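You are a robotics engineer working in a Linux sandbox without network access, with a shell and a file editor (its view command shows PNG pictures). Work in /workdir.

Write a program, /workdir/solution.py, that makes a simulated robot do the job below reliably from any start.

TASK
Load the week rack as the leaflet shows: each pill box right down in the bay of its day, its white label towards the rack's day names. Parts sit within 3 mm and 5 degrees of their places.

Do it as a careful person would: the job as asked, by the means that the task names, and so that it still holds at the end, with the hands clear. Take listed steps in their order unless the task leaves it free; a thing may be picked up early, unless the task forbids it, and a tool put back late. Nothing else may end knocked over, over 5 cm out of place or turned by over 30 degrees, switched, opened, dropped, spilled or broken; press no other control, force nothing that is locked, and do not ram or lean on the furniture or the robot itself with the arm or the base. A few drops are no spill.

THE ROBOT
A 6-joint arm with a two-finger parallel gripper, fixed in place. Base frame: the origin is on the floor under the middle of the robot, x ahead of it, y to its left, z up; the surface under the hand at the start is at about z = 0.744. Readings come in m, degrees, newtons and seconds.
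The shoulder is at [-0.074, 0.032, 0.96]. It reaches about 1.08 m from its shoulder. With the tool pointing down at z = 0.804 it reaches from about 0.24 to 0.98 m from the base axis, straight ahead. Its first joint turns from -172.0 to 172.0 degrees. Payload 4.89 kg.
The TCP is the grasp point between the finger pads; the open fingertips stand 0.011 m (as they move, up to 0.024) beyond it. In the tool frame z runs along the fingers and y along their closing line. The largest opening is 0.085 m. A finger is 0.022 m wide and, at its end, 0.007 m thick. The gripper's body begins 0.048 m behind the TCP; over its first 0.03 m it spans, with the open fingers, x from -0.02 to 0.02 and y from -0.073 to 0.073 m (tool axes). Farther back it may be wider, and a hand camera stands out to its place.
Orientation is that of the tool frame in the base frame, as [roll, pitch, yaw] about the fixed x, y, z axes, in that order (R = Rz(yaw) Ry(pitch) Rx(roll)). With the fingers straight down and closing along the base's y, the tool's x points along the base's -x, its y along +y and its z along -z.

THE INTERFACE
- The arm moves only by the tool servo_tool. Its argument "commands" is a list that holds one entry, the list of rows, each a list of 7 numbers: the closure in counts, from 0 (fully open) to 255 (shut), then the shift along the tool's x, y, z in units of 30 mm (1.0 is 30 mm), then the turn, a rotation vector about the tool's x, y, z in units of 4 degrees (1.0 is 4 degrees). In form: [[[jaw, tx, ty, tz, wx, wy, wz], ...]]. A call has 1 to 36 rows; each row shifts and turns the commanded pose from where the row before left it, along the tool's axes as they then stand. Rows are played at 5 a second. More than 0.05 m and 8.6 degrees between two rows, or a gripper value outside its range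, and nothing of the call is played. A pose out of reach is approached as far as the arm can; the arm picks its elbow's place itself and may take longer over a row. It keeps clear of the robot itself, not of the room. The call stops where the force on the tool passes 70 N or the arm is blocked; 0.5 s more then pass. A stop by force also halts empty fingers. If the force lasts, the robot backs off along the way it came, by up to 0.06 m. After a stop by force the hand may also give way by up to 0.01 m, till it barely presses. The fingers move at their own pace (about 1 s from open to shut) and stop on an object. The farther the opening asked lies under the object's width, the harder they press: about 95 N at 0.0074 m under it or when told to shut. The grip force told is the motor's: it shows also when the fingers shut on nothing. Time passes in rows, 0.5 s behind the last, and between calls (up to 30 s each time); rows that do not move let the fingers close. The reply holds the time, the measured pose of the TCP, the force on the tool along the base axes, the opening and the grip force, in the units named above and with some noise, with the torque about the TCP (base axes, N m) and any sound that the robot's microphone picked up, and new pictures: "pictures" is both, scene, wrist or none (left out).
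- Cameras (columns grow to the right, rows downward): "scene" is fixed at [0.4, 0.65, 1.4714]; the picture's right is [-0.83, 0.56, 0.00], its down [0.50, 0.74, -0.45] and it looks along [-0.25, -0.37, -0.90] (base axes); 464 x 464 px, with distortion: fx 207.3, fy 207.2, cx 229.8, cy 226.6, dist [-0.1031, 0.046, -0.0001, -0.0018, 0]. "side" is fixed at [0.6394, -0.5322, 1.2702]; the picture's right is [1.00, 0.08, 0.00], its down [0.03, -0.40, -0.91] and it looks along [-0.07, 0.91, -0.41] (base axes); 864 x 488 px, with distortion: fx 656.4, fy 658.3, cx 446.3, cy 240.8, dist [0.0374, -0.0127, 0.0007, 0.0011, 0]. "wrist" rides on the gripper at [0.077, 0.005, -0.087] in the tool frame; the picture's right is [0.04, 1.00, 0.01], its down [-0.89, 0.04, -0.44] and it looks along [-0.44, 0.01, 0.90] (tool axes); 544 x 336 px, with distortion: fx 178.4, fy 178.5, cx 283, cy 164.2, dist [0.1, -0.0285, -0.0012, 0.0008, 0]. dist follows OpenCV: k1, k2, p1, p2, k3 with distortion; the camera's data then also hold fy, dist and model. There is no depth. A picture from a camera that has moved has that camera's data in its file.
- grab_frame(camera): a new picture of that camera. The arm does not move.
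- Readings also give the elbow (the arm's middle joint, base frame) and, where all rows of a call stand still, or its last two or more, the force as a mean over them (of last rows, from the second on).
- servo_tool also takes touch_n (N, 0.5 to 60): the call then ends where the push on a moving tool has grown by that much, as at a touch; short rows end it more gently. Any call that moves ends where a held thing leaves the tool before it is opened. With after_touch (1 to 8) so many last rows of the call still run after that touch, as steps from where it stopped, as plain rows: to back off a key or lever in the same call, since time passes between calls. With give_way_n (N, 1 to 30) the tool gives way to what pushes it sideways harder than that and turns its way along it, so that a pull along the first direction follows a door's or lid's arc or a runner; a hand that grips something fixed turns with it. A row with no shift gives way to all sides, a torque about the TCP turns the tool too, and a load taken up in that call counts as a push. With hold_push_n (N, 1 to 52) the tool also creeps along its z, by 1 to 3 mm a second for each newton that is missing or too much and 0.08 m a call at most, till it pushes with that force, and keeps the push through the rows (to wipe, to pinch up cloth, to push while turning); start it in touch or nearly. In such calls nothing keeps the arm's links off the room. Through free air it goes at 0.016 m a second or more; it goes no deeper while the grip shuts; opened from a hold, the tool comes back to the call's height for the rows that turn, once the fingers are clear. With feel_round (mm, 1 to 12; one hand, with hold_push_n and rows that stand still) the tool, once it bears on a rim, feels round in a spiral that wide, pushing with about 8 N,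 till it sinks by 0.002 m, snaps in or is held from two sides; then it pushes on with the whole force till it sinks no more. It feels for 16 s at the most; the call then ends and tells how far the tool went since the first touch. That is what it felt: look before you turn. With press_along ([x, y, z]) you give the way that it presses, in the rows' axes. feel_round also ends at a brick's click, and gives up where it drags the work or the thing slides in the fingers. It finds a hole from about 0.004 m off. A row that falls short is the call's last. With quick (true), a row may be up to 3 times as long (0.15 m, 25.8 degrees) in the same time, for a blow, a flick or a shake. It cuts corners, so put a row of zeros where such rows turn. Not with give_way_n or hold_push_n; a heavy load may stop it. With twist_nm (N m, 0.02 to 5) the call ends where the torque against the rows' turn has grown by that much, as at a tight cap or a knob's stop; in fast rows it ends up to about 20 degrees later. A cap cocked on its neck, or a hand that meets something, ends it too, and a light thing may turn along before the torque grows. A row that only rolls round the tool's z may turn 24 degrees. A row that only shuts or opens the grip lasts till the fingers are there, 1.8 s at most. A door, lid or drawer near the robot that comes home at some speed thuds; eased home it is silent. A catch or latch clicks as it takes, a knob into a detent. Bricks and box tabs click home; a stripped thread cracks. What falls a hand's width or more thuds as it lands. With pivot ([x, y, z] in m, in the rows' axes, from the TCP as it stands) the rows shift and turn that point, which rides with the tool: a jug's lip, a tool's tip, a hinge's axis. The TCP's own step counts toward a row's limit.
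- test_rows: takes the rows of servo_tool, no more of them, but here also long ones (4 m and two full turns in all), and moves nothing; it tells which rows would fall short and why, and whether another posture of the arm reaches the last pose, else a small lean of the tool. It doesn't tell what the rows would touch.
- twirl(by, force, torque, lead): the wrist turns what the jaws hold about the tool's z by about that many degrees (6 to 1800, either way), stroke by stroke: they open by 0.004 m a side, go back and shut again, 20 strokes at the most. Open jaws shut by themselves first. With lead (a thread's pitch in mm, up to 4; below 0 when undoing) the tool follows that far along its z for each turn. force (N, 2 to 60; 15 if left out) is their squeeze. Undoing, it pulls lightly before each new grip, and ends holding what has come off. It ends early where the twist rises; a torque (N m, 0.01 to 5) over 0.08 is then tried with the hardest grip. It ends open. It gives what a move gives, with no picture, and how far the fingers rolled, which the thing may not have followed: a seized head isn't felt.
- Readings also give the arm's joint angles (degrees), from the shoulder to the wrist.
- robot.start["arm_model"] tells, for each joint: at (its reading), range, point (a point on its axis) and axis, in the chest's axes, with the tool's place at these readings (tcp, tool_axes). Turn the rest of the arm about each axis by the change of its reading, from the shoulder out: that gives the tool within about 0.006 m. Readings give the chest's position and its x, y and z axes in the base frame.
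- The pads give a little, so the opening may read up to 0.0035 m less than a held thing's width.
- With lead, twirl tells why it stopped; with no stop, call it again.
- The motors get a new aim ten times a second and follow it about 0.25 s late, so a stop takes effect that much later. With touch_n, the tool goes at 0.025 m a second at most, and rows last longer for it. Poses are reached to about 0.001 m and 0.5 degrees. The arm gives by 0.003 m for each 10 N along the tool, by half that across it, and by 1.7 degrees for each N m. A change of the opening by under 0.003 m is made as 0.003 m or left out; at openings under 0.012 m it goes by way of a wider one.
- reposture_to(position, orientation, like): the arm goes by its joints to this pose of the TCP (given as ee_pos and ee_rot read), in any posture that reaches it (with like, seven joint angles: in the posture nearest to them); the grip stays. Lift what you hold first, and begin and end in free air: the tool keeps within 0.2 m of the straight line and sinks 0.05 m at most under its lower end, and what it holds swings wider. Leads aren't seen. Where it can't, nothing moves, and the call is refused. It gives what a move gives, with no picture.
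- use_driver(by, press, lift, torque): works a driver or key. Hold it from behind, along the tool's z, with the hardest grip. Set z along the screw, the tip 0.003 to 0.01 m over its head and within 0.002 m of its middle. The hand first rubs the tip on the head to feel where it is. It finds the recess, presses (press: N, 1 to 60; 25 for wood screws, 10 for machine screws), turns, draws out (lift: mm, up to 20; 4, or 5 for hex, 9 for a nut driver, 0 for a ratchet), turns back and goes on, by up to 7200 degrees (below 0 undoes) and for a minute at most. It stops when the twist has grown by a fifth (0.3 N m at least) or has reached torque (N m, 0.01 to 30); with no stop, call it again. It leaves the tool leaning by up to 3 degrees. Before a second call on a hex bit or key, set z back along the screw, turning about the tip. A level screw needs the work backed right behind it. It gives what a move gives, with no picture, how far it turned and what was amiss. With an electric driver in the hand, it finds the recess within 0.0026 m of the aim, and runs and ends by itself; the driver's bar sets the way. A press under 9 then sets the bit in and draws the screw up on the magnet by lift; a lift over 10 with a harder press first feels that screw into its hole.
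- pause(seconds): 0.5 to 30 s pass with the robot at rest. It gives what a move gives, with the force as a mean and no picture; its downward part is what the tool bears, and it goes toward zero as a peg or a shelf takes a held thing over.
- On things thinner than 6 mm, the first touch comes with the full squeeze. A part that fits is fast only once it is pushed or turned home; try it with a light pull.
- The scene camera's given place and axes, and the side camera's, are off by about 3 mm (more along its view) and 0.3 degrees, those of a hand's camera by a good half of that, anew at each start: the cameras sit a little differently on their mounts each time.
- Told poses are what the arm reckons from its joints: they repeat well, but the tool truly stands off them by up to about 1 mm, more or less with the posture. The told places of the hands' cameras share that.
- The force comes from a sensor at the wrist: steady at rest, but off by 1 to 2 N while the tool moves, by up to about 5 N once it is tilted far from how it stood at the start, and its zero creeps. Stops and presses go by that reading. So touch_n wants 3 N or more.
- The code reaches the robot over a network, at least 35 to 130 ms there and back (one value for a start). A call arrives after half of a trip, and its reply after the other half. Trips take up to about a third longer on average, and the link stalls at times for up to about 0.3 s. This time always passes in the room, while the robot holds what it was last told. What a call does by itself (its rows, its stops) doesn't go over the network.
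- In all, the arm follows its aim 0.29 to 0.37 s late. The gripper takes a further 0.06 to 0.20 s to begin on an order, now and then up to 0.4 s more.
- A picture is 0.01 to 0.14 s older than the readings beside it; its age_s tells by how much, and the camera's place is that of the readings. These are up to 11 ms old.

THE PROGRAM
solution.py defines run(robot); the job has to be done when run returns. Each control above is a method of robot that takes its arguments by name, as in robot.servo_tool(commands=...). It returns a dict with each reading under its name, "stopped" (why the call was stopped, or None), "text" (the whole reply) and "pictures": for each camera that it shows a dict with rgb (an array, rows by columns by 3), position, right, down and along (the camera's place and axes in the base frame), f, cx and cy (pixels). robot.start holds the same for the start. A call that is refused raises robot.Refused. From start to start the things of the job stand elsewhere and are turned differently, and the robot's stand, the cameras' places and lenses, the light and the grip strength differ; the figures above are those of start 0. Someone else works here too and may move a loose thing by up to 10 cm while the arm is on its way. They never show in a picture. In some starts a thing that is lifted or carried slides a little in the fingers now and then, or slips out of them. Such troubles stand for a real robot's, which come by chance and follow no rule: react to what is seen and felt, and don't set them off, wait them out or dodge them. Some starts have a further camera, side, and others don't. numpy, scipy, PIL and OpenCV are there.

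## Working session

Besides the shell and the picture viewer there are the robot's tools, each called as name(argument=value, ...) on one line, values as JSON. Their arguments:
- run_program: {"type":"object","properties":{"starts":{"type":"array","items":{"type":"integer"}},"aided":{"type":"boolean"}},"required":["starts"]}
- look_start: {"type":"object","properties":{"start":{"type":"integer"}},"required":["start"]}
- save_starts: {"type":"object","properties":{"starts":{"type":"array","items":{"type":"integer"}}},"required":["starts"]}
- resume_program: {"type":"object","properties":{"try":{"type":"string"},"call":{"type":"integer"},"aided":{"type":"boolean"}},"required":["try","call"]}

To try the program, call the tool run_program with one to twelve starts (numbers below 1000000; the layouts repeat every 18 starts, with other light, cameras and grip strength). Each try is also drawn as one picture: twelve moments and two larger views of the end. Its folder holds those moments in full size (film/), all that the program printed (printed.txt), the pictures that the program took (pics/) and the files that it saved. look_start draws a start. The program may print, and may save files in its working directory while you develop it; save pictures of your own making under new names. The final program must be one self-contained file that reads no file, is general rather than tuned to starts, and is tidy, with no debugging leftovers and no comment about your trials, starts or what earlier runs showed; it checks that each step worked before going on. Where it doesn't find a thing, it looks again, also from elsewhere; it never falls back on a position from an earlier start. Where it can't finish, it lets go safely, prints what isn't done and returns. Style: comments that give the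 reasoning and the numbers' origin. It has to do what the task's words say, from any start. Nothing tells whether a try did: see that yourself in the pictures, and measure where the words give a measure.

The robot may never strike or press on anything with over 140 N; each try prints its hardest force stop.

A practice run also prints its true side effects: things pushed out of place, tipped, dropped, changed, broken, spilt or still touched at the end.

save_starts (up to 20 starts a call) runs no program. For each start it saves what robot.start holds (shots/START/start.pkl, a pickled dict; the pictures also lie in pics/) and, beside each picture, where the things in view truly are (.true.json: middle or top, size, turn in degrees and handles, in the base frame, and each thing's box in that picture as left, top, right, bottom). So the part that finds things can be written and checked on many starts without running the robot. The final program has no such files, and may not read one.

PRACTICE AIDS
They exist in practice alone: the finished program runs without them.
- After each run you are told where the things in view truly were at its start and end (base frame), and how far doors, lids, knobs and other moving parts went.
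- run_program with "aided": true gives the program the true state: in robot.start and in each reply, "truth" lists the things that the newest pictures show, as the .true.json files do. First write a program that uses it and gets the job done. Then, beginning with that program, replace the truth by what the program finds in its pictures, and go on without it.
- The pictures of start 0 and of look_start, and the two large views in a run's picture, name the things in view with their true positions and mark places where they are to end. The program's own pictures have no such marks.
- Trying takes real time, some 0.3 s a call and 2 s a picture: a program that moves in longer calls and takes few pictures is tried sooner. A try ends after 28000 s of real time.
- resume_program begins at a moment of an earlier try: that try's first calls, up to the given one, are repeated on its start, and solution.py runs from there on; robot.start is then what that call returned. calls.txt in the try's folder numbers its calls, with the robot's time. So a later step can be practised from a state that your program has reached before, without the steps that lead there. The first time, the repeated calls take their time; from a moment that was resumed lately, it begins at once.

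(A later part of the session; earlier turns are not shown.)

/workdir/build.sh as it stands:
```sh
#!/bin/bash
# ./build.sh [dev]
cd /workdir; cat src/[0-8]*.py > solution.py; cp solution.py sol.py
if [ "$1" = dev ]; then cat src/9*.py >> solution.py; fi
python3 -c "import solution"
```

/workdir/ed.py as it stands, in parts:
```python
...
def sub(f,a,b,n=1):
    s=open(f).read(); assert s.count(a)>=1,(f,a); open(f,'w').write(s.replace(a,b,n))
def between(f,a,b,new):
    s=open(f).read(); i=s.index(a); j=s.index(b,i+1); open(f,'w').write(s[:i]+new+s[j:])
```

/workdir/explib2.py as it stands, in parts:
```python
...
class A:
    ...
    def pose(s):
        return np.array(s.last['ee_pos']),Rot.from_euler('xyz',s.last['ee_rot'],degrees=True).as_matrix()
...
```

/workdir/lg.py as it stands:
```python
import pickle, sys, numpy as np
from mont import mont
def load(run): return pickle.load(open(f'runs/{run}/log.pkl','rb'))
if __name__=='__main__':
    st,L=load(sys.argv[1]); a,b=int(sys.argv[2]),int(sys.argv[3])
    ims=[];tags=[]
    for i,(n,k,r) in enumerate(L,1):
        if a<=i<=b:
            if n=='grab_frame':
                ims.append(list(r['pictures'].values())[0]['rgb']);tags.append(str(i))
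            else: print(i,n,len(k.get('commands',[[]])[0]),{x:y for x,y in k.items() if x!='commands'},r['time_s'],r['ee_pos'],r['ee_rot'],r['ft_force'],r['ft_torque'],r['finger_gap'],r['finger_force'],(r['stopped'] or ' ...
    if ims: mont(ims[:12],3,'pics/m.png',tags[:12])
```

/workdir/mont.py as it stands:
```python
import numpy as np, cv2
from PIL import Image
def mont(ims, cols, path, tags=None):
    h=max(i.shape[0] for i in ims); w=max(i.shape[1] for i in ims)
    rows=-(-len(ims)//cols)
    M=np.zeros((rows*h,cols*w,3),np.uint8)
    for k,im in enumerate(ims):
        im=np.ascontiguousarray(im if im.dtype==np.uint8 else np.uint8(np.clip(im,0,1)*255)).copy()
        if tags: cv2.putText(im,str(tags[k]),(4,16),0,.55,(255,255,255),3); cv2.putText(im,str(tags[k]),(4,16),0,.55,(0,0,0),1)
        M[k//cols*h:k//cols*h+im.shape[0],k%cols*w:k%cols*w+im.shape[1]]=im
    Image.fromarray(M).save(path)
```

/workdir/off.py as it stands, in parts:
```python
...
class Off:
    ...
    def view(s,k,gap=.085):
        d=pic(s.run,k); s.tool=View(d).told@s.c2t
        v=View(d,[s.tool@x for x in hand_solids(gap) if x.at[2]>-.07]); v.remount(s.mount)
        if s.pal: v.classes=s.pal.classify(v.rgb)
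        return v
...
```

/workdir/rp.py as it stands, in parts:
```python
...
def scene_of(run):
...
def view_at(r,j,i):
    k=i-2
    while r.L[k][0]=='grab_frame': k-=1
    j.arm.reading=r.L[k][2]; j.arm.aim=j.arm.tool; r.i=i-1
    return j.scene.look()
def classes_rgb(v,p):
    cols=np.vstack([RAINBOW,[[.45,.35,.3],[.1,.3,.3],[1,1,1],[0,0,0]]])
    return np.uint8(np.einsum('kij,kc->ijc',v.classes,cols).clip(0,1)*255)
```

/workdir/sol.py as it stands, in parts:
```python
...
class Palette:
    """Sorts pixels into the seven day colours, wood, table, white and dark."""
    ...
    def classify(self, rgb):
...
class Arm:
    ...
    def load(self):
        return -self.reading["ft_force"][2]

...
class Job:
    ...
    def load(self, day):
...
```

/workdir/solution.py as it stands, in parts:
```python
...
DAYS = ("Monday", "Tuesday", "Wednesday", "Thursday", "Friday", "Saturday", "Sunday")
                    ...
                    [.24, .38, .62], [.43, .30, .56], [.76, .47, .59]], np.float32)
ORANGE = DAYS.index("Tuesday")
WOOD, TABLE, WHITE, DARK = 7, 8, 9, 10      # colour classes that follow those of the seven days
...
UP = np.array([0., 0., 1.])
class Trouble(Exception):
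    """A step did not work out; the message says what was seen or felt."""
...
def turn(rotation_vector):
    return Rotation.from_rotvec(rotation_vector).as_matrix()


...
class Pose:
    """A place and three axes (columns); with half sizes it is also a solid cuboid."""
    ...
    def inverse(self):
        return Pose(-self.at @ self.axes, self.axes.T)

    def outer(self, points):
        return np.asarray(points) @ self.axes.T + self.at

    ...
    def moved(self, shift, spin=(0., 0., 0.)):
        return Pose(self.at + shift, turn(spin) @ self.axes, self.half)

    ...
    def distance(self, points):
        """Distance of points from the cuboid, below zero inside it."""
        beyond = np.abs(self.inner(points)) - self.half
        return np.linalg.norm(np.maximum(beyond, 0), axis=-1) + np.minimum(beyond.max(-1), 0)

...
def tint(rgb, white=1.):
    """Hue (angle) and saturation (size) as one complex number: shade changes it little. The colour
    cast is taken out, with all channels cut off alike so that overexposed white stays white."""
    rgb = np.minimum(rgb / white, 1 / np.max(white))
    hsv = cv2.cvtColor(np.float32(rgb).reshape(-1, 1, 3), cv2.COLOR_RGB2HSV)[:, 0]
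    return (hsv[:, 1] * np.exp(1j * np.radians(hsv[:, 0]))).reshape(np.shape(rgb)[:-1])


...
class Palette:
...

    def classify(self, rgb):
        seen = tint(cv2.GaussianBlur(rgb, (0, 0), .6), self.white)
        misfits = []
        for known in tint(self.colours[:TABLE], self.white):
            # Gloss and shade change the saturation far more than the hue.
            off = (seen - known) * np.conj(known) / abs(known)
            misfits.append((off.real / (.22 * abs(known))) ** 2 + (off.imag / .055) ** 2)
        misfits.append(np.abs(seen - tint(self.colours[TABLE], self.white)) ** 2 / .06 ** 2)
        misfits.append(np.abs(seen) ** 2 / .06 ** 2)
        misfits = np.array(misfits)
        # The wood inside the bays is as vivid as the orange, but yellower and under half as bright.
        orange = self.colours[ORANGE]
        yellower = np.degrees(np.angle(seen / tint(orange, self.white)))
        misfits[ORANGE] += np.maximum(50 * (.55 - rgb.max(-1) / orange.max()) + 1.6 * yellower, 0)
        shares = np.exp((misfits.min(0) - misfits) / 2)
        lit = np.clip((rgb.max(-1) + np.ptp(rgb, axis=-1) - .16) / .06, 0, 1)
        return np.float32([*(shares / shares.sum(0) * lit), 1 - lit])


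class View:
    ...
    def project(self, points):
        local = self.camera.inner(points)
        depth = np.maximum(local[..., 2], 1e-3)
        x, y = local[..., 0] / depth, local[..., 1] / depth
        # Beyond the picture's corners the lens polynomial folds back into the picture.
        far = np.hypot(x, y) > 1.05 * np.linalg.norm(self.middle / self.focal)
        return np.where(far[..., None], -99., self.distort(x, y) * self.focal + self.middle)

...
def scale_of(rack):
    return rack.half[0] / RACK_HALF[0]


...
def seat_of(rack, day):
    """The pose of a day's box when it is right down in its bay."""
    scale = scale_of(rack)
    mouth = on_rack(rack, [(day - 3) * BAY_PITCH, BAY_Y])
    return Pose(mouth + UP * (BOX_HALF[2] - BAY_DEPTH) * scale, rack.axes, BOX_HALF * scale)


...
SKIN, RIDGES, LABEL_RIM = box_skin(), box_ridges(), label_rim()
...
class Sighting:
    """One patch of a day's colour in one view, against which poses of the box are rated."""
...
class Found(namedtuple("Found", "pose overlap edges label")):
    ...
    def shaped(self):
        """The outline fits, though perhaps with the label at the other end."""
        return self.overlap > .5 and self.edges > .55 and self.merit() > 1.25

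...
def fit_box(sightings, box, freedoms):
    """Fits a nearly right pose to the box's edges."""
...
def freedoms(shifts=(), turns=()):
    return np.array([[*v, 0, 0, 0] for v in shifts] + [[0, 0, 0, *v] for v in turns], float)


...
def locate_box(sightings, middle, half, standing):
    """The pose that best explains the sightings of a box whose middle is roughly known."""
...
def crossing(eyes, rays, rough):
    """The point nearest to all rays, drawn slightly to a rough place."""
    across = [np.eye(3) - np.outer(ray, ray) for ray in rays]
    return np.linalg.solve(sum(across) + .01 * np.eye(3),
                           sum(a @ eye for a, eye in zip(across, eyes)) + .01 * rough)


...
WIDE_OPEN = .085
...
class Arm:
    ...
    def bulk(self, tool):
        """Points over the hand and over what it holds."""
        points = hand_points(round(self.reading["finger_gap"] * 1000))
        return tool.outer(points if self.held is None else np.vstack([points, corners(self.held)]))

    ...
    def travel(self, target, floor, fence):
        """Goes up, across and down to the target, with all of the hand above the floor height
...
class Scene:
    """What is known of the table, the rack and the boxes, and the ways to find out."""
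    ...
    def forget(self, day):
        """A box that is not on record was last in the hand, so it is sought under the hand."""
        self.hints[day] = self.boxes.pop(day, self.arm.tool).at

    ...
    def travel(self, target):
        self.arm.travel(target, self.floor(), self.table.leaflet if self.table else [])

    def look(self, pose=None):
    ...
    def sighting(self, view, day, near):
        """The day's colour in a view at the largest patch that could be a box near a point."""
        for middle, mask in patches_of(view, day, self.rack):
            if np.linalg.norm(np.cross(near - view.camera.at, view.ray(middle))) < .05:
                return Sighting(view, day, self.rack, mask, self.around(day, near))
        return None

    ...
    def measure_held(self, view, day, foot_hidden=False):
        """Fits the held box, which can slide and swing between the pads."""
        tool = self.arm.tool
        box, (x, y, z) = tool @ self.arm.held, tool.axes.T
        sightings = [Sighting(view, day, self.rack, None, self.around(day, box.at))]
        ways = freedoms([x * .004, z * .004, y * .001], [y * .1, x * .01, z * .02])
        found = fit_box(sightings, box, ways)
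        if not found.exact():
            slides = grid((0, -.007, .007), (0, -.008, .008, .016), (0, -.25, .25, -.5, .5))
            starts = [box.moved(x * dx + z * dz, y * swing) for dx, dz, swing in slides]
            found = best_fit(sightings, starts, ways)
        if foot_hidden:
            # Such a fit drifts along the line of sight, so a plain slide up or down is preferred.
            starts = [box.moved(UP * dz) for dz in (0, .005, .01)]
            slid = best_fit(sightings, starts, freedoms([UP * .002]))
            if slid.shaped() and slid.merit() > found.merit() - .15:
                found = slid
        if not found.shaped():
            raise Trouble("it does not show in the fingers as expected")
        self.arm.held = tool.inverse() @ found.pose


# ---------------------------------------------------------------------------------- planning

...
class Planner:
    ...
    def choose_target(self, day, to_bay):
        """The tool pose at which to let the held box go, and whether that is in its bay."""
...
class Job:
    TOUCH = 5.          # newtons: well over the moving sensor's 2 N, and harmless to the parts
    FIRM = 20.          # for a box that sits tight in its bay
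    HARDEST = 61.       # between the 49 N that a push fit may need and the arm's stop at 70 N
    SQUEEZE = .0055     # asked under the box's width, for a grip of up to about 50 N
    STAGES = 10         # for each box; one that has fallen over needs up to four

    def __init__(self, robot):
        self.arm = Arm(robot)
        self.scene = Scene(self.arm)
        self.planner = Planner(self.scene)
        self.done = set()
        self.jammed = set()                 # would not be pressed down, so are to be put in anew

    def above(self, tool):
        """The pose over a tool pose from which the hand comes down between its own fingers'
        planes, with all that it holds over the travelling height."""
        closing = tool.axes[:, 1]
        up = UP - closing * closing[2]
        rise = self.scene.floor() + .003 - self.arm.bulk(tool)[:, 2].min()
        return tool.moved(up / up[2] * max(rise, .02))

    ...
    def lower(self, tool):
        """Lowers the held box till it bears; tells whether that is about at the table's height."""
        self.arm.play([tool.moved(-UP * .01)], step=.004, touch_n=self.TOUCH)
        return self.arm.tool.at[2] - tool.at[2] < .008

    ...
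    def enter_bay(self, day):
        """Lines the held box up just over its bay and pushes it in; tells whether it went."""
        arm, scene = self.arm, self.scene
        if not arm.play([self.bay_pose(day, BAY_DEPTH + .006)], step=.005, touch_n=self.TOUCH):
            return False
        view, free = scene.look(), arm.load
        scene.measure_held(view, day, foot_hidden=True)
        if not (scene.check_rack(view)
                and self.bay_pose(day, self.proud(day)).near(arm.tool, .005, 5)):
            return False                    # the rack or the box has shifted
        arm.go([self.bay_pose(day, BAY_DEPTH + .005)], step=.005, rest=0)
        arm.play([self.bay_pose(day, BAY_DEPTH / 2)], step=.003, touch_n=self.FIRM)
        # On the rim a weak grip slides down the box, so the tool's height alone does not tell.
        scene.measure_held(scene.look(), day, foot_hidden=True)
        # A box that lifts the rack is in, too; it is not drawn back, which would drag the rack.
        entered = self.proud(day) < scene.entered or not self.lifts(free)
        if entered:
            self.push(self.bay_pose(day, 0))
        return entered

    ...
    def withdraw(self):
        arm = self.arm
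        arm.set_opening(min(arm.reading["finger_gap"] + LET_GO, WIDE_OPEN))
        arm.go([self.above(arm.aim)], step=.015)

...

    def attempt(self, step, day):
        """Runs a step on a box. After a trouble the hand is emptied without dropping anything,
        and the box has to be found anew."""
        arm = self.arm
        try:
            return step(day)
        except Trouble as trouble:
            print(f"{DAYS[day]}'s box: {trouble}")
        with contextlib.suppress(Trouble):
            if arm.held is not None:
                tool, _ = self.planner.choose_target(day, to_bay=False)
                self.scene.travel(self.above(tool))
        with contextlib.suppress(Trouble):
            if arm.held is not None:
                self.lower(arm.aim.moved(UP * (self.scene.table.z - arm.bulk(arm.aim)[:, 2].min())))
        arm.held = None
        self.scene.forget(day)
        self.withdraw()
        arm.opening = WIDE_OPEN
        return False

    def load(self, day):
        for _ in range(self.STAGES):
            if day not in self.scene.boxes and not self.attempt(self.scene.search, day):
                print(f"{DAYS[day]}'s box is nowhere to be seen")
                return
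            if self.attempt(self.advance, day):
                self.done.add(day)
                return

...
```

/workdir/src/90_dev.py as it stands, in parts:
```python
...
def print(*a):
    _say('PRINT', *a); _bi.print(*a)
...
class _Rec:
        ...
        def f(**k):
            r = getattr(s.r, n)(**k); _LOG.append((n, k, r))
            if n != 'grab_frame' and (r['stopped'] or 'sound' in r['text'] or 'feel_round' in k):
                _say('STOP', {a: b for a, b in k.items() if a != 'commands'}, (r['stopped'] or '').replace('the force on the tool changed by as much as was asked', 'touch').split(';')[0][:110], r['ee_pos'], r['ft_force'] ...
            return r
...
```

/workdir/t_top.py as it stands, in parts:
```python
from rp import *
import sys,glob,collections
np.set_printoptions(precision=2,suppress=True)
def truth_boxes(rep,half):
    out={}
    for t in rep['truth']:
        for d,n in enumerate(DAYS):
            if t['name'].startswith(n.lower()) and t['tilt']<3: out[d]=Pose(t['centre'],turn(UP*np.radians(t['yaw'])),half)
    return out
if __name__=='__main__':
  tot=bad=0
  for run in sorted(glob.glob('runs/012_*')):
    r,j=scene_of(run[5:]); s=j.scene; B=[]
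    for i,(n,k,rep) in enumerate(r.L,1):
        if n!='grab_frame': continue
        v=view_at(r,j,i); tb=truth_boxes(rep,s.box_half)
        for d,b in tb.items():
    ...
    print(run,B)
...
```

```bash
cd /workdir && cat ed.py; cat > t_face.py <<'EOF'
import pickle,sys,numpy as np
from sol import *
R=pickle.load(open('hue.pkl','rb')); T=np.zeros((7,11),int); bad=[]
for run,w,col,C in R:
    p=Palette(w,col)
    for d,c in C.items():
        if not len(c): continue
        k=p.classify(np.float32(np.repeat(c[:,None,:3],1,1).repeat(9,0)))[:,4::9,0].argmax(0)
        T[d]+=np.bincount(k,minlength=11)
        if (k!=d).sum()>=5: bad.append((run,d,len(k),np.bincount(k,minlength=11)))
print(T)
for b in bad: print(*b)
EOF
python3 t_face.py; time python3 t_reg.py 010 012 013 014 015 | tee base.txt | head -40
```

```text
V='src/20_vision.py'; J='src/40_job.py'; A='src/30_arm.py'; H='src/10_head.py'; D='src/90_dev.py'
def sub(f,a,b,n=1):
    s=open(f).read(); assert s.count(a)>=1,(f,a); open(f,'w').write(s.replace(a,b,n))
def between(f,a,b,new):
    s=open(f).read(); i=s.index(a); j=s.index(b,i+1); open(f,'w').write(s[:i]+new+s[j:])
[[1616   16    0    0    0    0   19    1    0    6    0]
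 [   4 1534    0    0    0    0    0   68    0    4    0]
 [   0    2 2105   23    4    0    0   29    6    6    0]
 [   3    1    3 1797    0    0    0    0   42    5    0]
 [   2    0    0    1 1990    1    1    0    5    8    0]
 [   0    0    0    0    0 1413    6    0    2    6    1]
 [  52    0    0    0    0    9 1597    1    0   13    0]]
010_start10 2 39 [ 0  0 34  0  0  0  0  2  3  0  0]
010_start11 6 74 [ 9  0  0  0  0  0 65  0  0  0  0]
010_start8 1 38 [ 0 30  0  0  0  0  0  8  0  0  0]
010_start8 2 57 [ 0  0 46  4  0  0  0  1  2  4  0]
010_start9 1 24 [ 0 19  0  0  0  0  0  5  0  0  0]
012_start19 2 55 [ 0  0 50  5  0  0  0  0  0  0  0]
012_start21 2 53 [ 0  0 48  0  0  0  0  5  0  0  0]
012_start21 3 56 [ 0  0  0 49  0  0  0  0  7  0  0]
012_start24 6 34 [ 3  0  0  0  0  2 28  1  0  0  0]
012_start26 1 26 [ 0 21  0  0  0  0  0  5  0  0  0]
012_start26 3 23 [ 0  0  0 18  0  0  0  0  4  1  0]
012_start7 6 22 [ 5  0  0  0  0  0 17  0  0  0  0]
013_start19 2 46 [ 0  0 36  8  2  0  0  0  0  0  0]
013_start19 6 30 [ 0  0  0  0  0  5 25  0  0  0  0]
013_start29 6 58 [ 8  0  0  0  0  0 50  0  0  0  0]
014_start44 1 21 [ 0 14  0  0  0  0  0  7  0  0  0]
014_start44 3 23 [ 0  0  0 18  0  0  0  0  5  0  0]
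014_start44 6 29 [ 5  0  0  0  0  0 24  0  0  0  0]
014_start47 6 72 [ 9  0  0  0  0  0 61  0  0  2  0]
015_start55 0 37 [28  9  0  0  0  0  0  0  0  0  0]
015_start55 2 41 [ 0  2 30  6  2  0  0  1  0  0  0]
015_start57 1 41 [ 0 36  0  0  0  0  0  5  0  0  0]
015_start57 2 44 [ 0  0 39  0  0  0  0  5  0  0  0]
015_start58 3 65 [ 3  1  0 57  0  0  0  0  4  0  0]
015_start62 1 28 [ 0 21  0  0  0  0  0  6  0  1  0]
015_start62 3 33 [ 0  0  0 28  0  0  0  0  2  3  0]
2141 not sure 33 turned sure 2 turned better 6 mean [0.92 0.88 0.88] p1 [0.64 0.61 0.4 ] err [0. 0.]
010_start10 96 3 held [0.75 0.86 0.3 ] [0.27 0.47 0.  ]
010_start10 114 1  [0.66 0.91 1.  ] [0.6  0.74 0.65]
010_start16 116 2 held [0.96 1.   0.  ] [0.69 0.89 0.  ]
010_start5 104 4 held [0.95 0.51 0.95] [0.23 0.25 0.  ]
010_start5 110 4 held [0.95 0.46 0.85] [0.2  0.15 0.  ]
010_start8 121 2 held [0.23 0.02 0.05] [0.13 0.1  0.25]
010_start8 124 2 held [0.28 0.35 0.5 ] [0.13 0.11 0.25]
010_start8 129 2  [0.27 0.58 0.95] [0.14 0.13 0.2 ]
010_start8 143 2  [0.3  0.58 0.8 ] [0.08 0.12 0.1 ]
010_start8 254 6 held [0.89 1.   0.  ] [0.89 1.   0.  ]
012_start18 88 1 held [0.52 0.65 0.9 ] [0.4  0.38 0.5 ]
012_start21 102 3 held [0.91 0.93 0.  ] [0.91 0.93 0.  ]
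012_start21 130 3  [0.49 0.54 0.4 ] [0.41 0.41 0.  ]
012_start21 195 5 held [0.64 0.86 0.  ] [0.64 0.86 0.  ]
012_start21 220 5 held [0.64 0.93 0.  ] [0.64 0.93 0.  ]
012_start22 148 5 held [0.63 1.   0.  ] [0.63 0.97 0.  ]
012_start28 101 2 held [0.96 1.   0.  ] [0.96 1.   0.  ]
013_start31 155 5 held [0.44 0.92 0.  ] [0.4  0.76 0.  ]
013_start31 187 6 held [0.97 0.97 0.  ] [0.65 0.66 0.  ]
013_start35 196 4 held [0.34 0.27 0.3 ] [0.04 0.1  0.  ]
013_start35 260 3  [0.38 0.5  0.7 ] [0.26 0.08 0.  ]
014_start43 206 6 held [0.83 0.89 0.  ] [0.83 0.89 0.  ]
014_start43 231 6 held [0.5  0.62 0.75] [0.49 0.48 0.5 ]
014_start48 118 3 held [0.88 0.74 0.27] [0.57 0.52 0.  ]
014_start50 110 3 held [0.77 0.61 0.26] [0.47 0.47 0.  ]
014_start51 207 5 held [0.72 1.   0.  ] [0.72 1.   0.  ]
015_start55 86 2 held [0.87 0.48 0.88] [0.56 0.16 0.  ]
015_start56 103 1 held [0.45 0.55 1.  ] [0.29 0.31 0.4 ]
015_start56 120 1 held [0.88 0.53 1.  ] [0.55 0.1  0.  ]
015_start56 212 4 held [0.87 0.46 0.69] [0.55 0.13 0.  ]
real	1m16.214s
user	2m28.191s
sys	0m2.005s
```

```bash
cd /workdir && python3 - <<'EOF'
from ed import *
sub(H,'ORANGE = DAYS.index("Tuesday")','ORANGE, YELLOW = DAYS.index("Tuesday"), DAYS.index("Wednesday")')
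between(V,'    def classify(self, rgb):','        shares = np.exp(','''    def classify(self, rgb):
        def misfit(known):
            """Gloss and shade change the saturation far more than the hue."""
            off = (seen - known) * np.conj(known) / abs(known)
            return (off.real / (.22 * abs(known))) ** 2 + (off.imag / .055) ** 2

        seen = tint(cv2.GaussianBlur(rgb, (0, 0), .6), self.white)
        known = tint(self.colours, self.white)
        misfits = np.array([*map(misfit, known[:TABLE]),
                            *(np.abs(seen - pale) ** 2 / .06 ** 2 for pale in (known[TABLE], 0))])
        # The wood inside the bays is as vivid as the orange, but yellower and under half as bright.
        dim = 50 * (.55 - rgb.max(-1) / self.colours[ORANGE].max())
        yellower = np.degrees(np.angle(seen / known[ORANGE]))
        misfits[ORANGE] += np.maximum(dim + 1.6 * yellower, 0)
        # Strong light cuts off the red of the yellow name, which then reads too green for the
        # box's shaded sides. Those are a little more vivid than the orange, 16 degrees from it.
        shaded = misfit(known[ORANGE] * 1.15 * np.exp(1j * np.radians(16))) + np.maximum(dim, 0)
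        misfits[YELLOW] = np.minimum(misfits[YELLOW], shaded)
''')
EOF
./build.sh; cp final_v2.py solution.py; python3 t_face.py | head -7; python3 t_reg.py 010 012 013 014 015 | head -1
python3 - <<'EOF'
from off import *
np.set_printoptions(precision=2,suppress=True)
o=Off('022_start123',123); ims=[]
for k in (101,140):
    v=o.view(k,.049); ims.append(np.vstack([np.uint8(v.rgb*255)[110:260,190:350],classes_rgb(v,0)[110:260,190:350]]))
import glob
o=Off('023_start123',123); ks=[int(f.split('/')[-1][:3]) for f in sorted(glob.glob(f'runs/{o.run}/pics/*_wrist.png'))]; print(ks)
for k in ks[-2:-1]+ks[50:51]:
    v=o.view(k,.049); ims.append(np.vstack([np.uint8(v.rgb*255)[110:260,190:350],classes_rgb(v,0)[110:260,190:350]]))
cv2.imwrite('pics/m.png',cv2.resize(np.hstack(ims)[:,:,::-1],None,fx=2,fy=2,interpolation=cv2.INTER_NEAREST))
EOF
```

```text
[[1616   16    0    0    0    0   19    1    0    6    0]
 [   4 1534    0    0    0    0    0   68    0    4    0]
 [   0    1 2113   23    4    0    0   22    6    6    0]
 [   3    1    3 1797    0    0    0    0   42    5    0]
 [   2    0    0    1 1990    1    1    0    5    8    0]
 [   0    0    0    0    0 1413    6    0    2    6    1]
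 [  52    0    0    0    0    9 1597    1    0   13    0]]
2141 not sure 33 turned sure 2 turned better 6 mean [0.92 0.88 0.88] p1 [0.64 0.61 0.4 ] err [0. 0.]
[0, 2, 5, 7, 10, 13, 17, 20, 22, 25, 27, 30, 38, 41, 45, 51, 62, 70, 74, 77, 83, 93, 101, 108, 110, 118, 121, 128, 130, 137, 141, 144, 151, 153, 155, 158, 160, 163, 167, 169, 172, 174, 177, 181, 183, 186, 188, 194, 199, 203, 207, 211, 216, 220, 224, 233, 235, 242, 246, 250, 255, 259, 263, 267, 271, 280, 282, 289, 293, 297, 301, 306, 310, 314, 318, 327, 329, 335, 340, 344, 348, 352, 356, 361, 365, 373, 375, 382, 386, 390, 394, 398, 403, 407, 411, 419, 421]
```

View /workdir/pics/m.png

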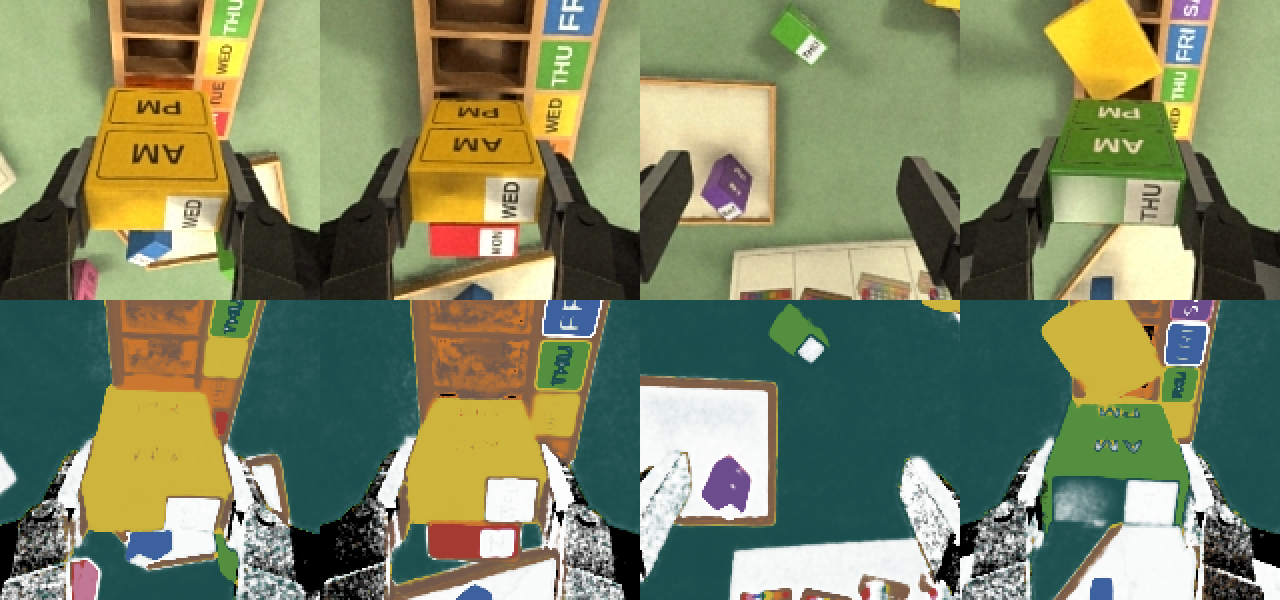

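```bash
cd /workdir && cat > t_enter.py <<'EOF'
import glob,re,numpy as np
from lg import load
rows=[]
for f in sorted(glob.glob('runs/*/log.pkl')):
    run=f.split('/')[1]
    if run<'013': continue
    st,L=load(run)
    ends=[(int(m[1]),m[3],m[4]) for m in re.finditer(r'\[(\d+)\] enter_bay (\d) -> (\w+) <([^|]*)',open(f'runs/{run}/dev.txt').read())]
    for i in range(3,len(L)-1):
        if L[i][1].get('touch_n')==20 and L[i+1][0]=='grab_frame' and L[i-2][0]=='grab_frame':
            e=[x for x in ends if x[0]>i][:1]
            rows.append((round(L[i][2]['ft_force'][2]-L[i-3][2]['ft_force'][2],1),bool(L[i][2]['stopped']),run,i+1,e[0][0]-i-1 if e else None,e[0][1:] if e else None))
print(len(rows))
free=[r for r in rows if not r[1]]
print(np.histogram([r[0] for r in free],[-9,-1,0,1,1.5,2,3,5,10,30])[0], sum(r[1] for r in rows))
for r in rows:
    if r[4]!=2 or r[5][0]!='True': print(r)
EOF
python3 t_enter.py
```

```text
259
[  0   0   0   0   0   4  29 121 104] 1
(17.0, False, '013_start19', 39, 1, ('True', '-0.3 -0.3 18.9'))
(16.7, False, '013_start19', 64, 1, ('True', '-0.2 -0.2 19.8'))
(17.0, False, '013_start19', 89, 1, ('True', '0.6 -0.9 19.6'))
(14.2, False, '013_start19', 107, 1, ('True', '-0.6 -0.5 18.1'))
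(17.3, False, '013_start19', 132, 1, ('True', '0.1 -0.6 19.8'))
(18.4, False, '013_start19', 157, 1, ('True', '0.2 -0.8 20.0'))
(16.0, False, '013_start19', 182, 1, ('True', '0.3 -0.9 18.6'))
(9.3, False, '013_start24', 34, 1, ('True', '0.2 -0.0 16.2'))
(9.8, False, '013_start24', 52, 1, ('True', '0.2 0.4 15.8'))
(6.0, False, '013_start24', 70, 1, ('True', '0.2 0.6 14.8'))
(8.7, False, '013_start24', 88, 1, ('True', '-0.5 0.1 15.3'))
(9.0, False, '013_start24', 106, 1, ('True', '0.1 0.3 15.5'))
(7.4, False, '013_start24', 124, 1, ('True', '-0.3 -0.4 13.8'))
(8.2, False, '013_start24', 142, 1, ('True', '0.1 0.4 15.8'))
(4.4, False, '013_start25', 46, 1, ('True', '-0.4 0.2 13.6'))
(7.1, False, '013_start25', 70, 1, ('True', '-0.1 0.3 15.8'))
(4.4, False, '013_start25', 88, 1, ('True', '0.1 0.0 13.8'))
(4.4, False, '013_start25', 106, 1, ('True', '-0.5 0.3 12.7'))
(5.2, False, '013_start25', 124, 1, ('True', '-0.6 0.1 13.6'))
(3.2, False, '013_start25', 142, 1, ('True', '-0.5 0.3 13.3'))
(4.4, False, '013_start25', 172, 1, ('True', '-0.9 -0.1 13.6'))
(6.1, False, '013_start29', 34, 1, ('True', '0.5 0.4 15.1'))
(5.2, False, '013_start29', 53, 1, ('True', '-0.4 0.3 14.6'))
(6.1, False, '013_start29', 71, 1, ('True', '-0.6 0.1 15.3'))
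(5.2, False, '013_start29', 89, 1, ('True', '0.2 -0.4 14.9'))
(4.1, False, '013_start29', 107, 1, ('True', '-0.1 -0.1 14.2'))
(5.0, False, '013_start29', 125, 1, ('True', '0.5 -0.6 14.3'))
(3.6, False, '013_start29', 161, 1, ('True', '-0.1 0.2 12.4'))
(6.4, False, '013_start30', 34, 1, ('True', '-0.5 0.3 15.6'))
(7.6, False, '013_start30', 52, 1, ('True', '-0.2 0.5 15.9'))
(8.3, False, '013_start30', 70, 1, ('True', '0.0 0.2 16.6'))
(5.5, False, '013_start30', 100, 1, ('True', '-0.7 0.4 14.6'))
(5.6, False, '013_start30', 118, 1, ('True', '0.3 -0.0 14.8'))
(7.3, False, '013_start30', 136, 1, ('True', '-0.3 -0.2 16.1'))
(14.5, False, '013_start30', 160, 1, ('True', '-0.3 0.2 20.3'))
(9.8, False, '013_start31', 34, 1, ('True', '-0.7 0.0 17.7'))
(9.2, False, '013_start31', 52, 1, ('True', '-0.6 0.1 17.6'))
(7.7, False, '013_start31', 82, 1, ('True', '-0.5 0.2 15.7'))
(8.7, False, '013_start31', 100, 1, ('True', '-0.8 0.1 16.4'))
(9.6, False, '013_start31', 118, 1, ('True', '-1.0 -0.1 16.7'))
(4.5, False, '013_start31', 174, 1, ('True', '-0.6 -0.1 15.3'))
(8.8, False, '013_start31', 204, 1, ('True', '-0.2 0.0 15.3'))
(15.0, False, '013_start32', 34, 1, ('True', '0.2 0.3 19.1'))
(16.3, False, '013_start32', 59, 1, ('True', '0.3 0.3 19.5'))
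(12.2, False, '013_start32', 84, 1, ('True', '1.2 0.2 18.3'))
(12.2, False, '013_start32', 102, 1, ('True', '-0.1 0.3 18.1'))
(12.0, False, '013_start32', 120, 1, ('True', '0.1 0.1 18.4'))
(15.7, False, '013_start32', 138, 1, ('True', '-0.3 0.4 20.4'))
(17.5, False, '013_start32', 168, 1, ('True', '-1.1 0.1 18.8'))
(9.5, False, '013_start34', 46, 1, ('True', '-0.9 0.1 17.3'))
(7.2, False, '013_start34', 64, 1, ('True', '-0.1 0.1 15.9'))
(9.5, False, '013_start34', 82, 1, ('True', '0.1 0.1 16.0'))
(8.2, False, '013_start34', 100, 1, ('True', '-0.5 0.1 17.3'))
(9.1, False, '013_start34', 130, 1, ('True', '-0.5 -0.2 16.5'))
(6.9, False, '013_start34', 148, 1, ('True', '-0.9 0.1 15.3'))
(9.8, False, '013_start34', 166, 1, ('True', '-0.4 0.0 16.2'))
(8.7, False, '013_start35', 34, 1, ('True', '-0.5 0.4 16.1'))
(10.8, False, '013_start35', 59, 1, ('True', '-0.3 -0.1 15.5'))
(7.3, False, '013_start35', 84, 1, ('True', '0.4 0.0 15.3'))
(7.8, False, '013_start35', 150, 1, ('True', '-0.5 -0.2 15.7'))
(7.4, False, '013_start35', 174, 1, ('True', '0.4 -0.6 16.0'))
(8.8, False, '013_start35', 198, 1, ('True', '-0.2 0.3 16.6'))
(6.8, False, '013_start35', 222, 1, ('True', '1.4 0.4 16.5'))
(13.4, False, '013_start36', 39, 1, ('True', '-0.7 0.2 18.3'))
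(15.4, False, '013_start36', 57, 1, ('True', '-0.4 -0.0 19.6'))
(13.9, False, '013_start36', 81, 1, ('True', '-0.1 -0.0 17.4'))
(15.2, False, '013_start36', 99, 1, ('True', '-0.5 0.2 19.2'))
(14.3, False, '013_start36', 117, 1, ('True', '-0.8 0.3 18.2'))
(14.5, False, '013_start36', 137, 1, ('True', '-0.6 0.2 18.6'))
(13.4, False, '013_start36', 155, 1, ('True', '-0.8 0.1 17.1'))
(6.9, False, '013_start37', 34, 1, ('True', '-0.7 -0.6 14.9'))
(6.4, False, '013_start37', 52, 1, ('True', '-0.4 -0.1 14.1'))
(9.2, False, '013_start37', 70, 1, ('True', '-0.5 0.1 14.9'))
(7.6, False, '013_start37', 88, 1, ('True', '0.0 -0.8 16.2'))
(5.8, False, '013_start37', 106, 1, ('True', '-0.4 -0.1 14.5'))
(4.7, False, '013_start37', 124, 1, ('True', '-0.9 0.1 12.6'))
(4.6, False, '013_start37', 142, 1, ('True', '-0.3 0.1 13.8'))
(12.5, False, '013_start40', 34, 1, ('True', '-0.3 -0.1 18.1'))
(13.3, False, '013_start40', 52, 1, ('True', '0.2 -0.7 18.8'))
(12.7, False, '013_start40', 70, 1, ('True', '0.3 -0.1 18.0'))
(9.9, False, '013_start40', 89, 1, ('True', '-0.3 -0.2 16.6'))
(9.0, False, '013_start40', 107, 1, ('True', '-0.9 -0.2 16.1'))
(8.3, False, '013_start40', 127, 1, ('True', '-0.7 -0.5 15.1'))
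(8.0, False, '013_start40', 145, 1, ('True', '0.5 -0.1 14.9'))
```

```bash
cd /workdir && python3 - <<'EOF'
from ed import *
sub(J,'''        scene.measure_held(scene.look(), day, foot_hidden=True)
        # A box that lifts''','''        with contextlib.suppress(Trouble):
            scene.measure_held(scene.look(), day, foot_hidden=True)
        # A box that lifts''')
sub(J,'''        # On the rim a weak grip slides down the box, so the tool's height alone does not tell.
''','''        # On the rim a weak grip slides down the box, which only the camera can tell.
''')
between(J,'    def attempt(self, step, day):','    def load(self, day):','''    def attempt(self, step, day):
        """Runs a step on a box. After a trouble the hand is emptied without dropping anything,
        and the box has to be found anew."""
        arm, scene = self.arm, self.scene
        try:
            return step(day)
        except Trouble as trouble:
            print(f"{DAYS[day]}'s box: {trouble}")
        with contextlib.suppress(Trouble):
            # A box whose foot is in a bay stays there, or it would take the rack along.
            if arm.held is not None and scene.rack.distance(arm.bulk(arm.tool)).min() > -.001:
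                tool, _ = self.planner.choose_target(day, to_bay=False)
                scene.travel(self.above(tool))
        with contextlib.suppress(Trouble):
            if arm.held is not None:
                self.lower(arm.aim.moved(UP * (scene.table.z - arm.bulk(arm.aim)[:, 2].min())))
        arm.held = None
        scene.forget(day)
        self.withdraw()
        arm.opening = WIDE_OPEN
        return False

''')
EOF
./build.sh; cp final_v2.py solution.py
cat > t_onrack.py <<'EOF'
from off import *
from mont import mont
np.set_printoptions(precision=3,suppress=True)
o=Off('023_start123',123)
rack=Pose([.335,.4436,.761],turn(UP*np.radians(-93.7)),o.rack.half)
S=Scene(None); S.rack=rack; place=np.array([.336,.47,.8]); sg=[]; ims=[]
for k in (153,155,158,160,163,167):
    v=o.view(k); s=S.sighting(v,2,place); 
    if s: sg.append(s)
    if len(sg)>1:
        place=crossing([e.view.camera.at for e in sg],[e.ray for e in sg],place)
        f=locate_box(sg,place,S.box_half,False); print(k,place,f.pose.at,Rotation.from_matrix(f.pose.axes).as_euler('xyz',True),np.array(f[1:]))
for s in sg:
    v=s.view; im=cv2.resize(np.uint8(v.rgb*255),None,fx=3,fy=3)
    for p in v.project(f.pose.outer(RIDGES[0]*scale_of(rack))): cv2.circle(im,tuple(np.int32(p*3+1)),1,(0,0,255),-1)
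    c=np.int32(np.clip(v.project(place)*3,150,[1480,850])); ims.append(im[c[1]-150:c[1]+150,c[0]-150:c[0]+150])
mont(ims,3,'pics/m.png')
EOF
python3 t_onrack.py
```

```text
155 [0.342 0.468 0.81 ] [0.333 0.467 0.807] [ -0.231   0.522 -83.222] [0.937 0.838 0.775]
158 [0.341 0.468 0.809] [0.333 0.467 0.807] [ -0.108   0.32  -83.11 ] [0.915 0.855 0.867]
160 [0.341 0.466 0.811] [0.333 0.467 0.807] [ -0.276   0.187 -82.939] [0.873 0.816 0.875]
163 [0.34  0.466 0.813] [0.333 0.467 0.806] [ -0.229   0.172 -83.023] [0.88  0.834 0.89 ]
167 [0.339 0.466 0.814] [0.333 0.467 0.806] [ -0.206   0.097 -82.834] [0.865 0.783 0.9  ]
```

View /workdir/pics/m.png

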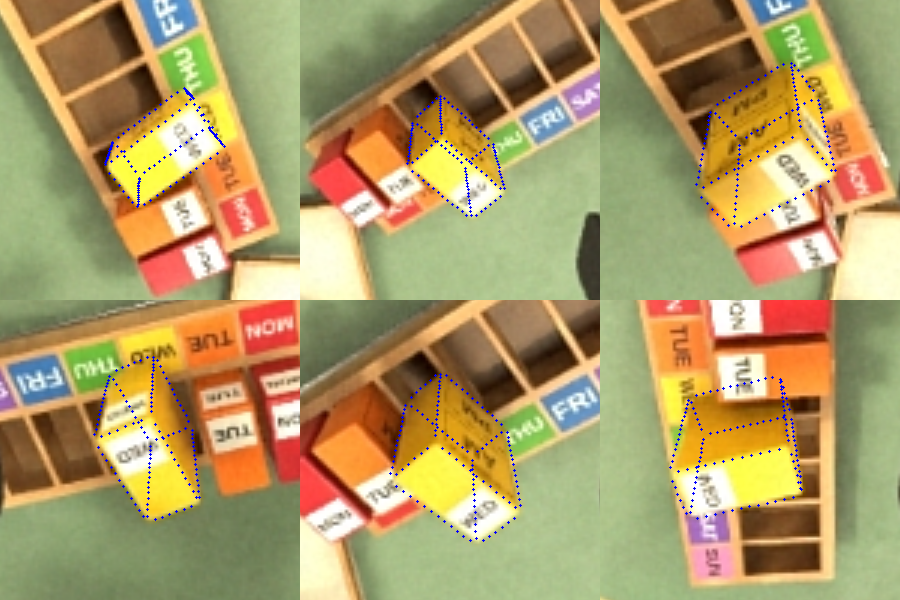

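```bash
cd /workdir && ls runs/023_start112 runs/025_start112; grep "bear_down\|press \|STOP" runs/023_start112/dev.txt | cut -c1-170 | tail -32; cat runs/025_start112/printed.txt | cut -c1-900; grep -h bear_down runs/02[01]*/dev.txt runs/019*/dev.txt | sed 's/.*\[\([^]]*\)\])$/\1/' | awk '{print $3}' | sort -n | tail -12 | tr '\n' ' '
```

```text
runs/023_start112:
calls.txt
dev.txt
film
film.png
log.pkl
pics
printed.txt
solution.py

runs/025_start112:
calls.txt
film
film.png
printed.txt
solution.py
[180] bear_down -> False ([0.342  0.7056 0.8528], [-0.2 -4.6 19. ])
[181] bear_down -> False ([0.342  0.706  0.8511], [-0.5 -2.1 34.5])
[182] bear_down -> False ([0.342  0.7059 0.844 ], [-0.3 -3.8 37.1])
[183] bear_down -> False ([0.3419 0.7052 0.8366], [-0.2 -1.3 37.3])
[184] bear_down -> False ([0.3421 0.7052 0.8365], [-1.8 -5.6 50.1])
[186] press 3 -> True 
[201] STOP {'touch_n': 20.0} stopped in row 7: touch [0.3138, 0.7051, 0.8194] [-0.3, -0.4, 0.7] 0.0476 39.8 []
[208] STOP {'touch_n': 20.0} stopped in row 14: touch [0.3117, 0.7048, 0.851] [-0.2, 0.3, 0.6] 0.0 42.2 []
[209] bear_down -> False ([0.3117 0.7048 0.8509], [-2.7 -4.5 19.8])
[210] bear_down -> False ([0.3115 0.7055 0.8506], [-2.2 -4.6 37.9])
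[211] bear_down -> False ([0.3113 0.705  0.8443], [-2.4 -2.7 38.6])
[212] bear_down -> False ([0.3112 0.7043 0.8372], [-1.5 -2.9 38.7])
[213] bear_down -> False ([0.311  0.7041 0.8365], [-2.  -4.4 49.4])
[214] bear_down -> False ([0.311  0.704  0.8365], [ 0.  -2.5 57.1])
[216] press 4 -> True 
[233] STOP {'touch_n': 20.0} stopped in row 8: touch [0.282, 0.704, 0.8152] [-0.3, -0.3, 0.1] 0.0472 33.2 []
[240] STOP {'touch_n': 20.0} stopped in row 14: touch [0.2836, 0.7035, 0.8459] [-0.5, 0.1, 0.4] 0.0 41.5 []
[241] bear_down -> False ([0.2832 0.7035 0.8458], [-1.5 -2.1 18.9])
[242] bear_down -> False ([0.2833 0.7043 0.8431], [-0.5 -3.2 32.4])
[243] bear_down -> False ([0.2831 0.7041 0.8373], [-1.2 -5.2 38.1])
[244] bear_down -> False ([0.2833 0.7026 0.8367], [-1.8 -8.5 51.6])
[246] press 5 -> True 
[255] STOP {} stopped in row 23: the held thing left the tool [0.1516, 0.6457, 0.881] [-0.3, 0.3, -0.1] 0.042 0.1 []
[277] STOP {'touch_n': 5.0} stopped in row 24: touch [0.3087, 0.5559, 0.7966] [-1.7, -1.4, 0.0] 0.0472 33.0 []
[294] STOP {'touch_n': 20.0} stopped in row 7: touch [0.2544, 0.7026, 0.8223] [-0.4, 0.6, -0.7] 0.0472 33.2 []
[301] STOP {'touch_n': 20.0} stopped in row 15: touch [0.2529, 0.702, 0.8511] [-0.1, 0.7, 0.6] 0.0 43.3 []
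[302] bear_down -> False ([0.253  0.7021 0.851 ], [-1.6 -3.5 19.6])
[303] bear_down -> False ([0.2529 0.703  0.8505], [-3.3 -3.2 38.5])
[304] bear_down -> False ([0.2527 0.7029 0.8442], [-3.  -2.4 38.5])
[305] bear_down -> False ([0.2525 0.7023 0.8369], [-3.5 -2.4 38.6])
[306] bear_down -> False ([0.2528 0.702  0.8364], [-1.2 -5.5 51.4])
[308] press 6 -> True 
[0.2541, 0.7044, 0.8568] [-1.3, -0.4, 7.4] stopped in row 4: the force on the tool passed its limit at 70 N (the readings are from after the stop); the commanded pose is now the measured one
46.6 47.7 47.8 49.7 50.5 50.9 53.4 53.8 54. 55. 56.4 57.2 grep: runs/019*/dev.txt: No such file or directory
```

```bash
cd /workdir && sed -n '210,228p' runs/022_start112/calls.txt | cut -c1-260; cat runs/022_start112/printed.txt; python3 - <<'EOF'
import re,glob
# force gained per bear_down step while the box does not move
import numpy as np
for f in sorted(glob.glob('runs/02[0-3]*/dev.txt')):
    rows=[(int(m[1]),np.array(m[2].split(),float),np.array(m[3].split(),float)) for m in re.finditer(r'\[(\d+)\] bear_down -> \w+ \(\[([^]]*)\], \[([^]]*)\]',open(f).read())]
    g=[(round(b[2][2]-a[2][2],1),round(min(10,(61-a[2][2])*.3),1)) for a,b in zip(rows,rows[1:]) if b[0]==a[0]+1 and abs(b[1][2]-a[1][2])<.0005]
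    print(f,g)
EOF
```

```text
210 418.8 s servo_tool
211 420.8 s servo_tool
212 420.9 s grab_frame
213 422.7 s servo_tool
214 424.9 s servo_tool
215 428.4 s servo_tool
216 430.0 s servo_tool
217 431.6 s servo_tool
218 433.2 s servo_tool
219 434.8 s servo_tool
220 436.4 s servo_tool
221 437.9 s servo_tool
222 439.3 s servo_tool
223 440.5 s servo_tool
224 441.9 s servo_tool
225 443.3 s servo_tool
226 444.8 s servo_tool
227 446.8 s servo_tool
228 449.4 s servo_tool
All seven boxes are right down in their bays.
runs/021_start100/dev.txt []
runs/021_start101/dev.txt [(np.float64(19.5), 10), (np.float64(8.6), np.float64(4.0)), (np.float64(7.3), np.float64(4.0)), (np.float64(7.4), np.float64(4.3)), (np.float64(16.6), 10), (np.float64(6.9), np.float64(4.4)), (np.float64(14.3), 10), (np.float64(9.0), np.float64(6.1))]
runs/021_start105/dev.txt [(np.float64(11.5), np.float64(6.5)), (np.float64(8.6), np.float64(4.7)), (np.float64(6.7), np.float64(3.2))]
runs/021_start110/dev.txt []
runs/023_start112/dev.txt [(np.float64(17.8), 10), (np.float64(6.7), np.float64(4.7)), (np.float64(12.8), np.float64(7.1)), (np.float64(18.1), 10), (np.float64(7.7), np.float64(3.5)), (np.float64(18.9), 10), (np.float64(12.8), np.float64(6.7))]
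runs/023_start123/dev.txt []
```

```bash
cd /workdir && cat > t_show.py <<'EOF'
from rp import *
from t_top import truth_boxes
from mont import mont
import sys
A=[];B=[];C={}
for a in sys.argv[1:]:
    run,i,d=a.split(':'); i=int(i); d=int(d)
    if run not in C: C[run]=scene_of(run)
    r,j=C[run]; v=view_at(r,j,i); b=truth_boxes(r.L[i-1][2],j.scene.box_half)[d]
    c=np.int32(np.clip(v.project(b.at),55,[489,281]))
    for L,im in ((A,np.uint8(v.rgb*255)),(B,classes_rgb(v,0))):
        im=cv2.resize(im,None,fx=2,fy=2,interpolation=cv2.INTER_NEAREST)
        if L is B:
            for p in v.project(b.outer(RIDGES[0][::2]*scale_of(j.scene.rack))): cv2.circle(im,tuple(np.int32(p*2+1)),1,(0,0,255),-1)
        L.append(im[2*c[1]-110:2*c[1]+110,2*c[0]-110:2*c[0]+110])
mont(A+B,len(A),'pics/m.png',[a[9:] for a in sys.argv[1:]]*2)
EOF
python3 t_show.py 010_start8:124:2 010_start8:143:2 012_start21:130:3 013_start35:260:3 015_start56:103:1 012_start18:88:1
```

```text
(no output)
```

View /workdir/pics/m.png

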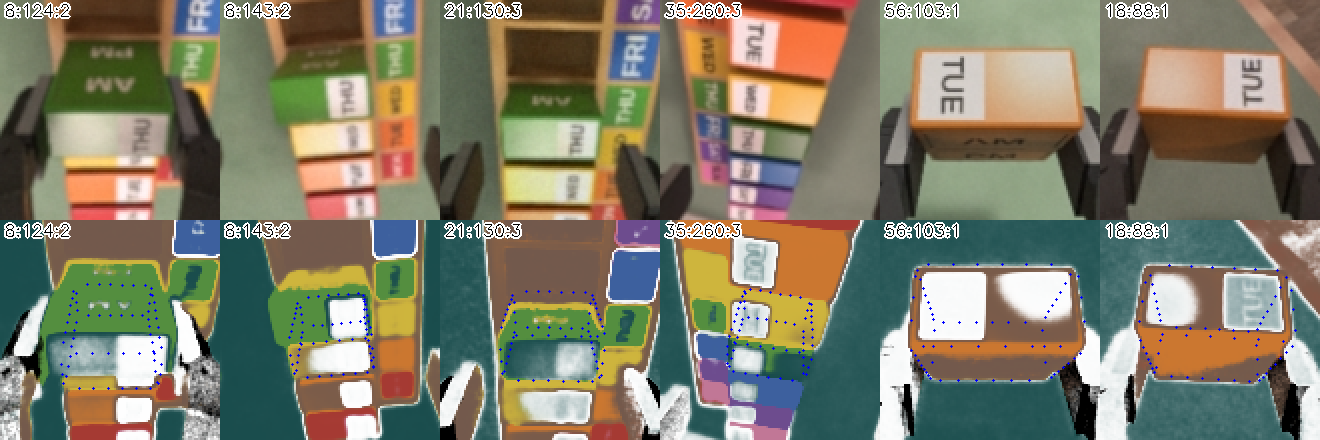

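```bash
cd /workdir && python3 - <<'EOF'
from ed import *
sub(J,'''        if not found.shaped():
            raise Trouble("it does not show in the fingers as expected")
''','''        if not found.shaped():
            # Gloss can wash the outline out; the label's rim still tells whether it has slid.
            found = fit_box(sightings, box, freedoms([x * .001, z * .001]))
            if found.label < .7:
                raise Trouble("it does not show in the fingers as expected")
''')
sub(J,'STAGES = 10         # for each box; one that has fallen over needs up to four','STAGES = 16         # for each box; each fall costs up to four')
EOF
./build.sh; cp final_v2.py solution.py
cat > t_fall.py <<'EOF'
from rp import *
from t_top import truth_boxes
import sys,glob
from multiprocessing import Pool
def work(run):
    try: r,j=scene_of(run)
    except Exception as e: return []
    s=j.scene; out=[]; rng=np.random.default_rng(1)
    for i,(n,k,rep) in enumerate(r.L,1):
        if n!='grab_frame' or i>200: continue
        tb=truth_boxes(rep,s.box_half); k=r.L[i-2][2]
        if not tb or 'ee_pos' not in k or k['finger_force']<3 or k['finger_gap']<.04: continue
        d=min(tb,key=lambda d:np.linalg.norm(tb[d].at-k['ee_pos'])); b=tb[d]
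        if np.linalg.norm(b.at-k['ee_pos'])>.04 or np.linalg.norm((b.at-seat_of(s.rack,d).at)[:2])>.01: continue
        v=view_at(r,j,i); x,y,z=j.arm.tool.axes.T
        v.classes[(d+6)%7]+=v.classes[d]; v.classes[d]=0
        sg=[Sighting(v,d,s.rack,None,[s.rack])]; row=[]
        for dx,dz,sw in ((0,0,0),(.001,.001,0),(.004,0,0),(0,.008,0),(0,0,.15),(0,0,-.15),(0,0,.4),(0,0,-.4)):
            t=j.arm.tool; st=(t.moved(x*dx+z*dz,y*sw)@t.inverse())@b
            f=fit_box(sg,st,freedoms([x*.001,z*.001])); e=f.pose.outer(-UP*b.half)-b.outer(-UP*b.half)
            row.append((f.label>=.7,abs(e@x),abs(e@z)))
        out.append(row)
    return out
if __name__=='__main__':
    runs=[r[5:] for r in sorted(sum((glob.glob(f'runs/{a}_*') for a in sys.argv[1:]),[]))]
    R=np.array(sum(Pool(2).map(work,runs,1),[])); print(len(R))
    for c in range(R.shape[1]):
        ok=R[:,c,0]>0; print(c,ok.mean().round(2),(np.percentile(R[ok,c,1:],[50,95],0)*1000).round(1).tolist() if ok.any() else '')
EOF
python3 t_fall.py 013 014
```

```text
480
0 0.63 [[0.4, 0.4], [1.3, 1.3]]
1 0.66 [[0.4, 0.4], [1.3, 1.3]]
2 0.47 [[1.5, 1.4], [2.5, 2.1]]
3 0.01 [[2.3, 3.9], [2.8, 4.8]]
4 0.14 [[9.0, 0.8], [9.9, 1.8]]
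5 0.13 [[8.8, 1.0], [10.0, 2.2]]
6 0.02 [[19.2, 6.3], [26.0, 7.0]]
7 0.0 [[23.6, 4.7], [23.6, 4.7]]
```

```bash
cd /workdir && sed -i 's/freedoms(\[x\*.001,z\*.001\])/freedoms(np.eye(3)*.001)/' t_fall.py && python3 t_fall.py 013 014
```

```text
480
0 0.87 [[0.4, 0.3], [1.0, 0.8]]
1 0.89 [[0.4, 0.3], [1.0, 0.9]]
2 0.71 [[1.5, 1.3], [2.3, 1.9]]
3 0.01 [[2.3, 4.1], [2.5, 4.8]]
4 0.24 [[8.9, 0.5], [10.2, 1.5]]
5 0.21 [[8.7, 0.8], [9.8, 1.7]]
6 0.03 [[18.9, 6.0], [26.0, 6.4]]
7 0.0 [[22.3, 5.4], [22.3, 5.4]]
```

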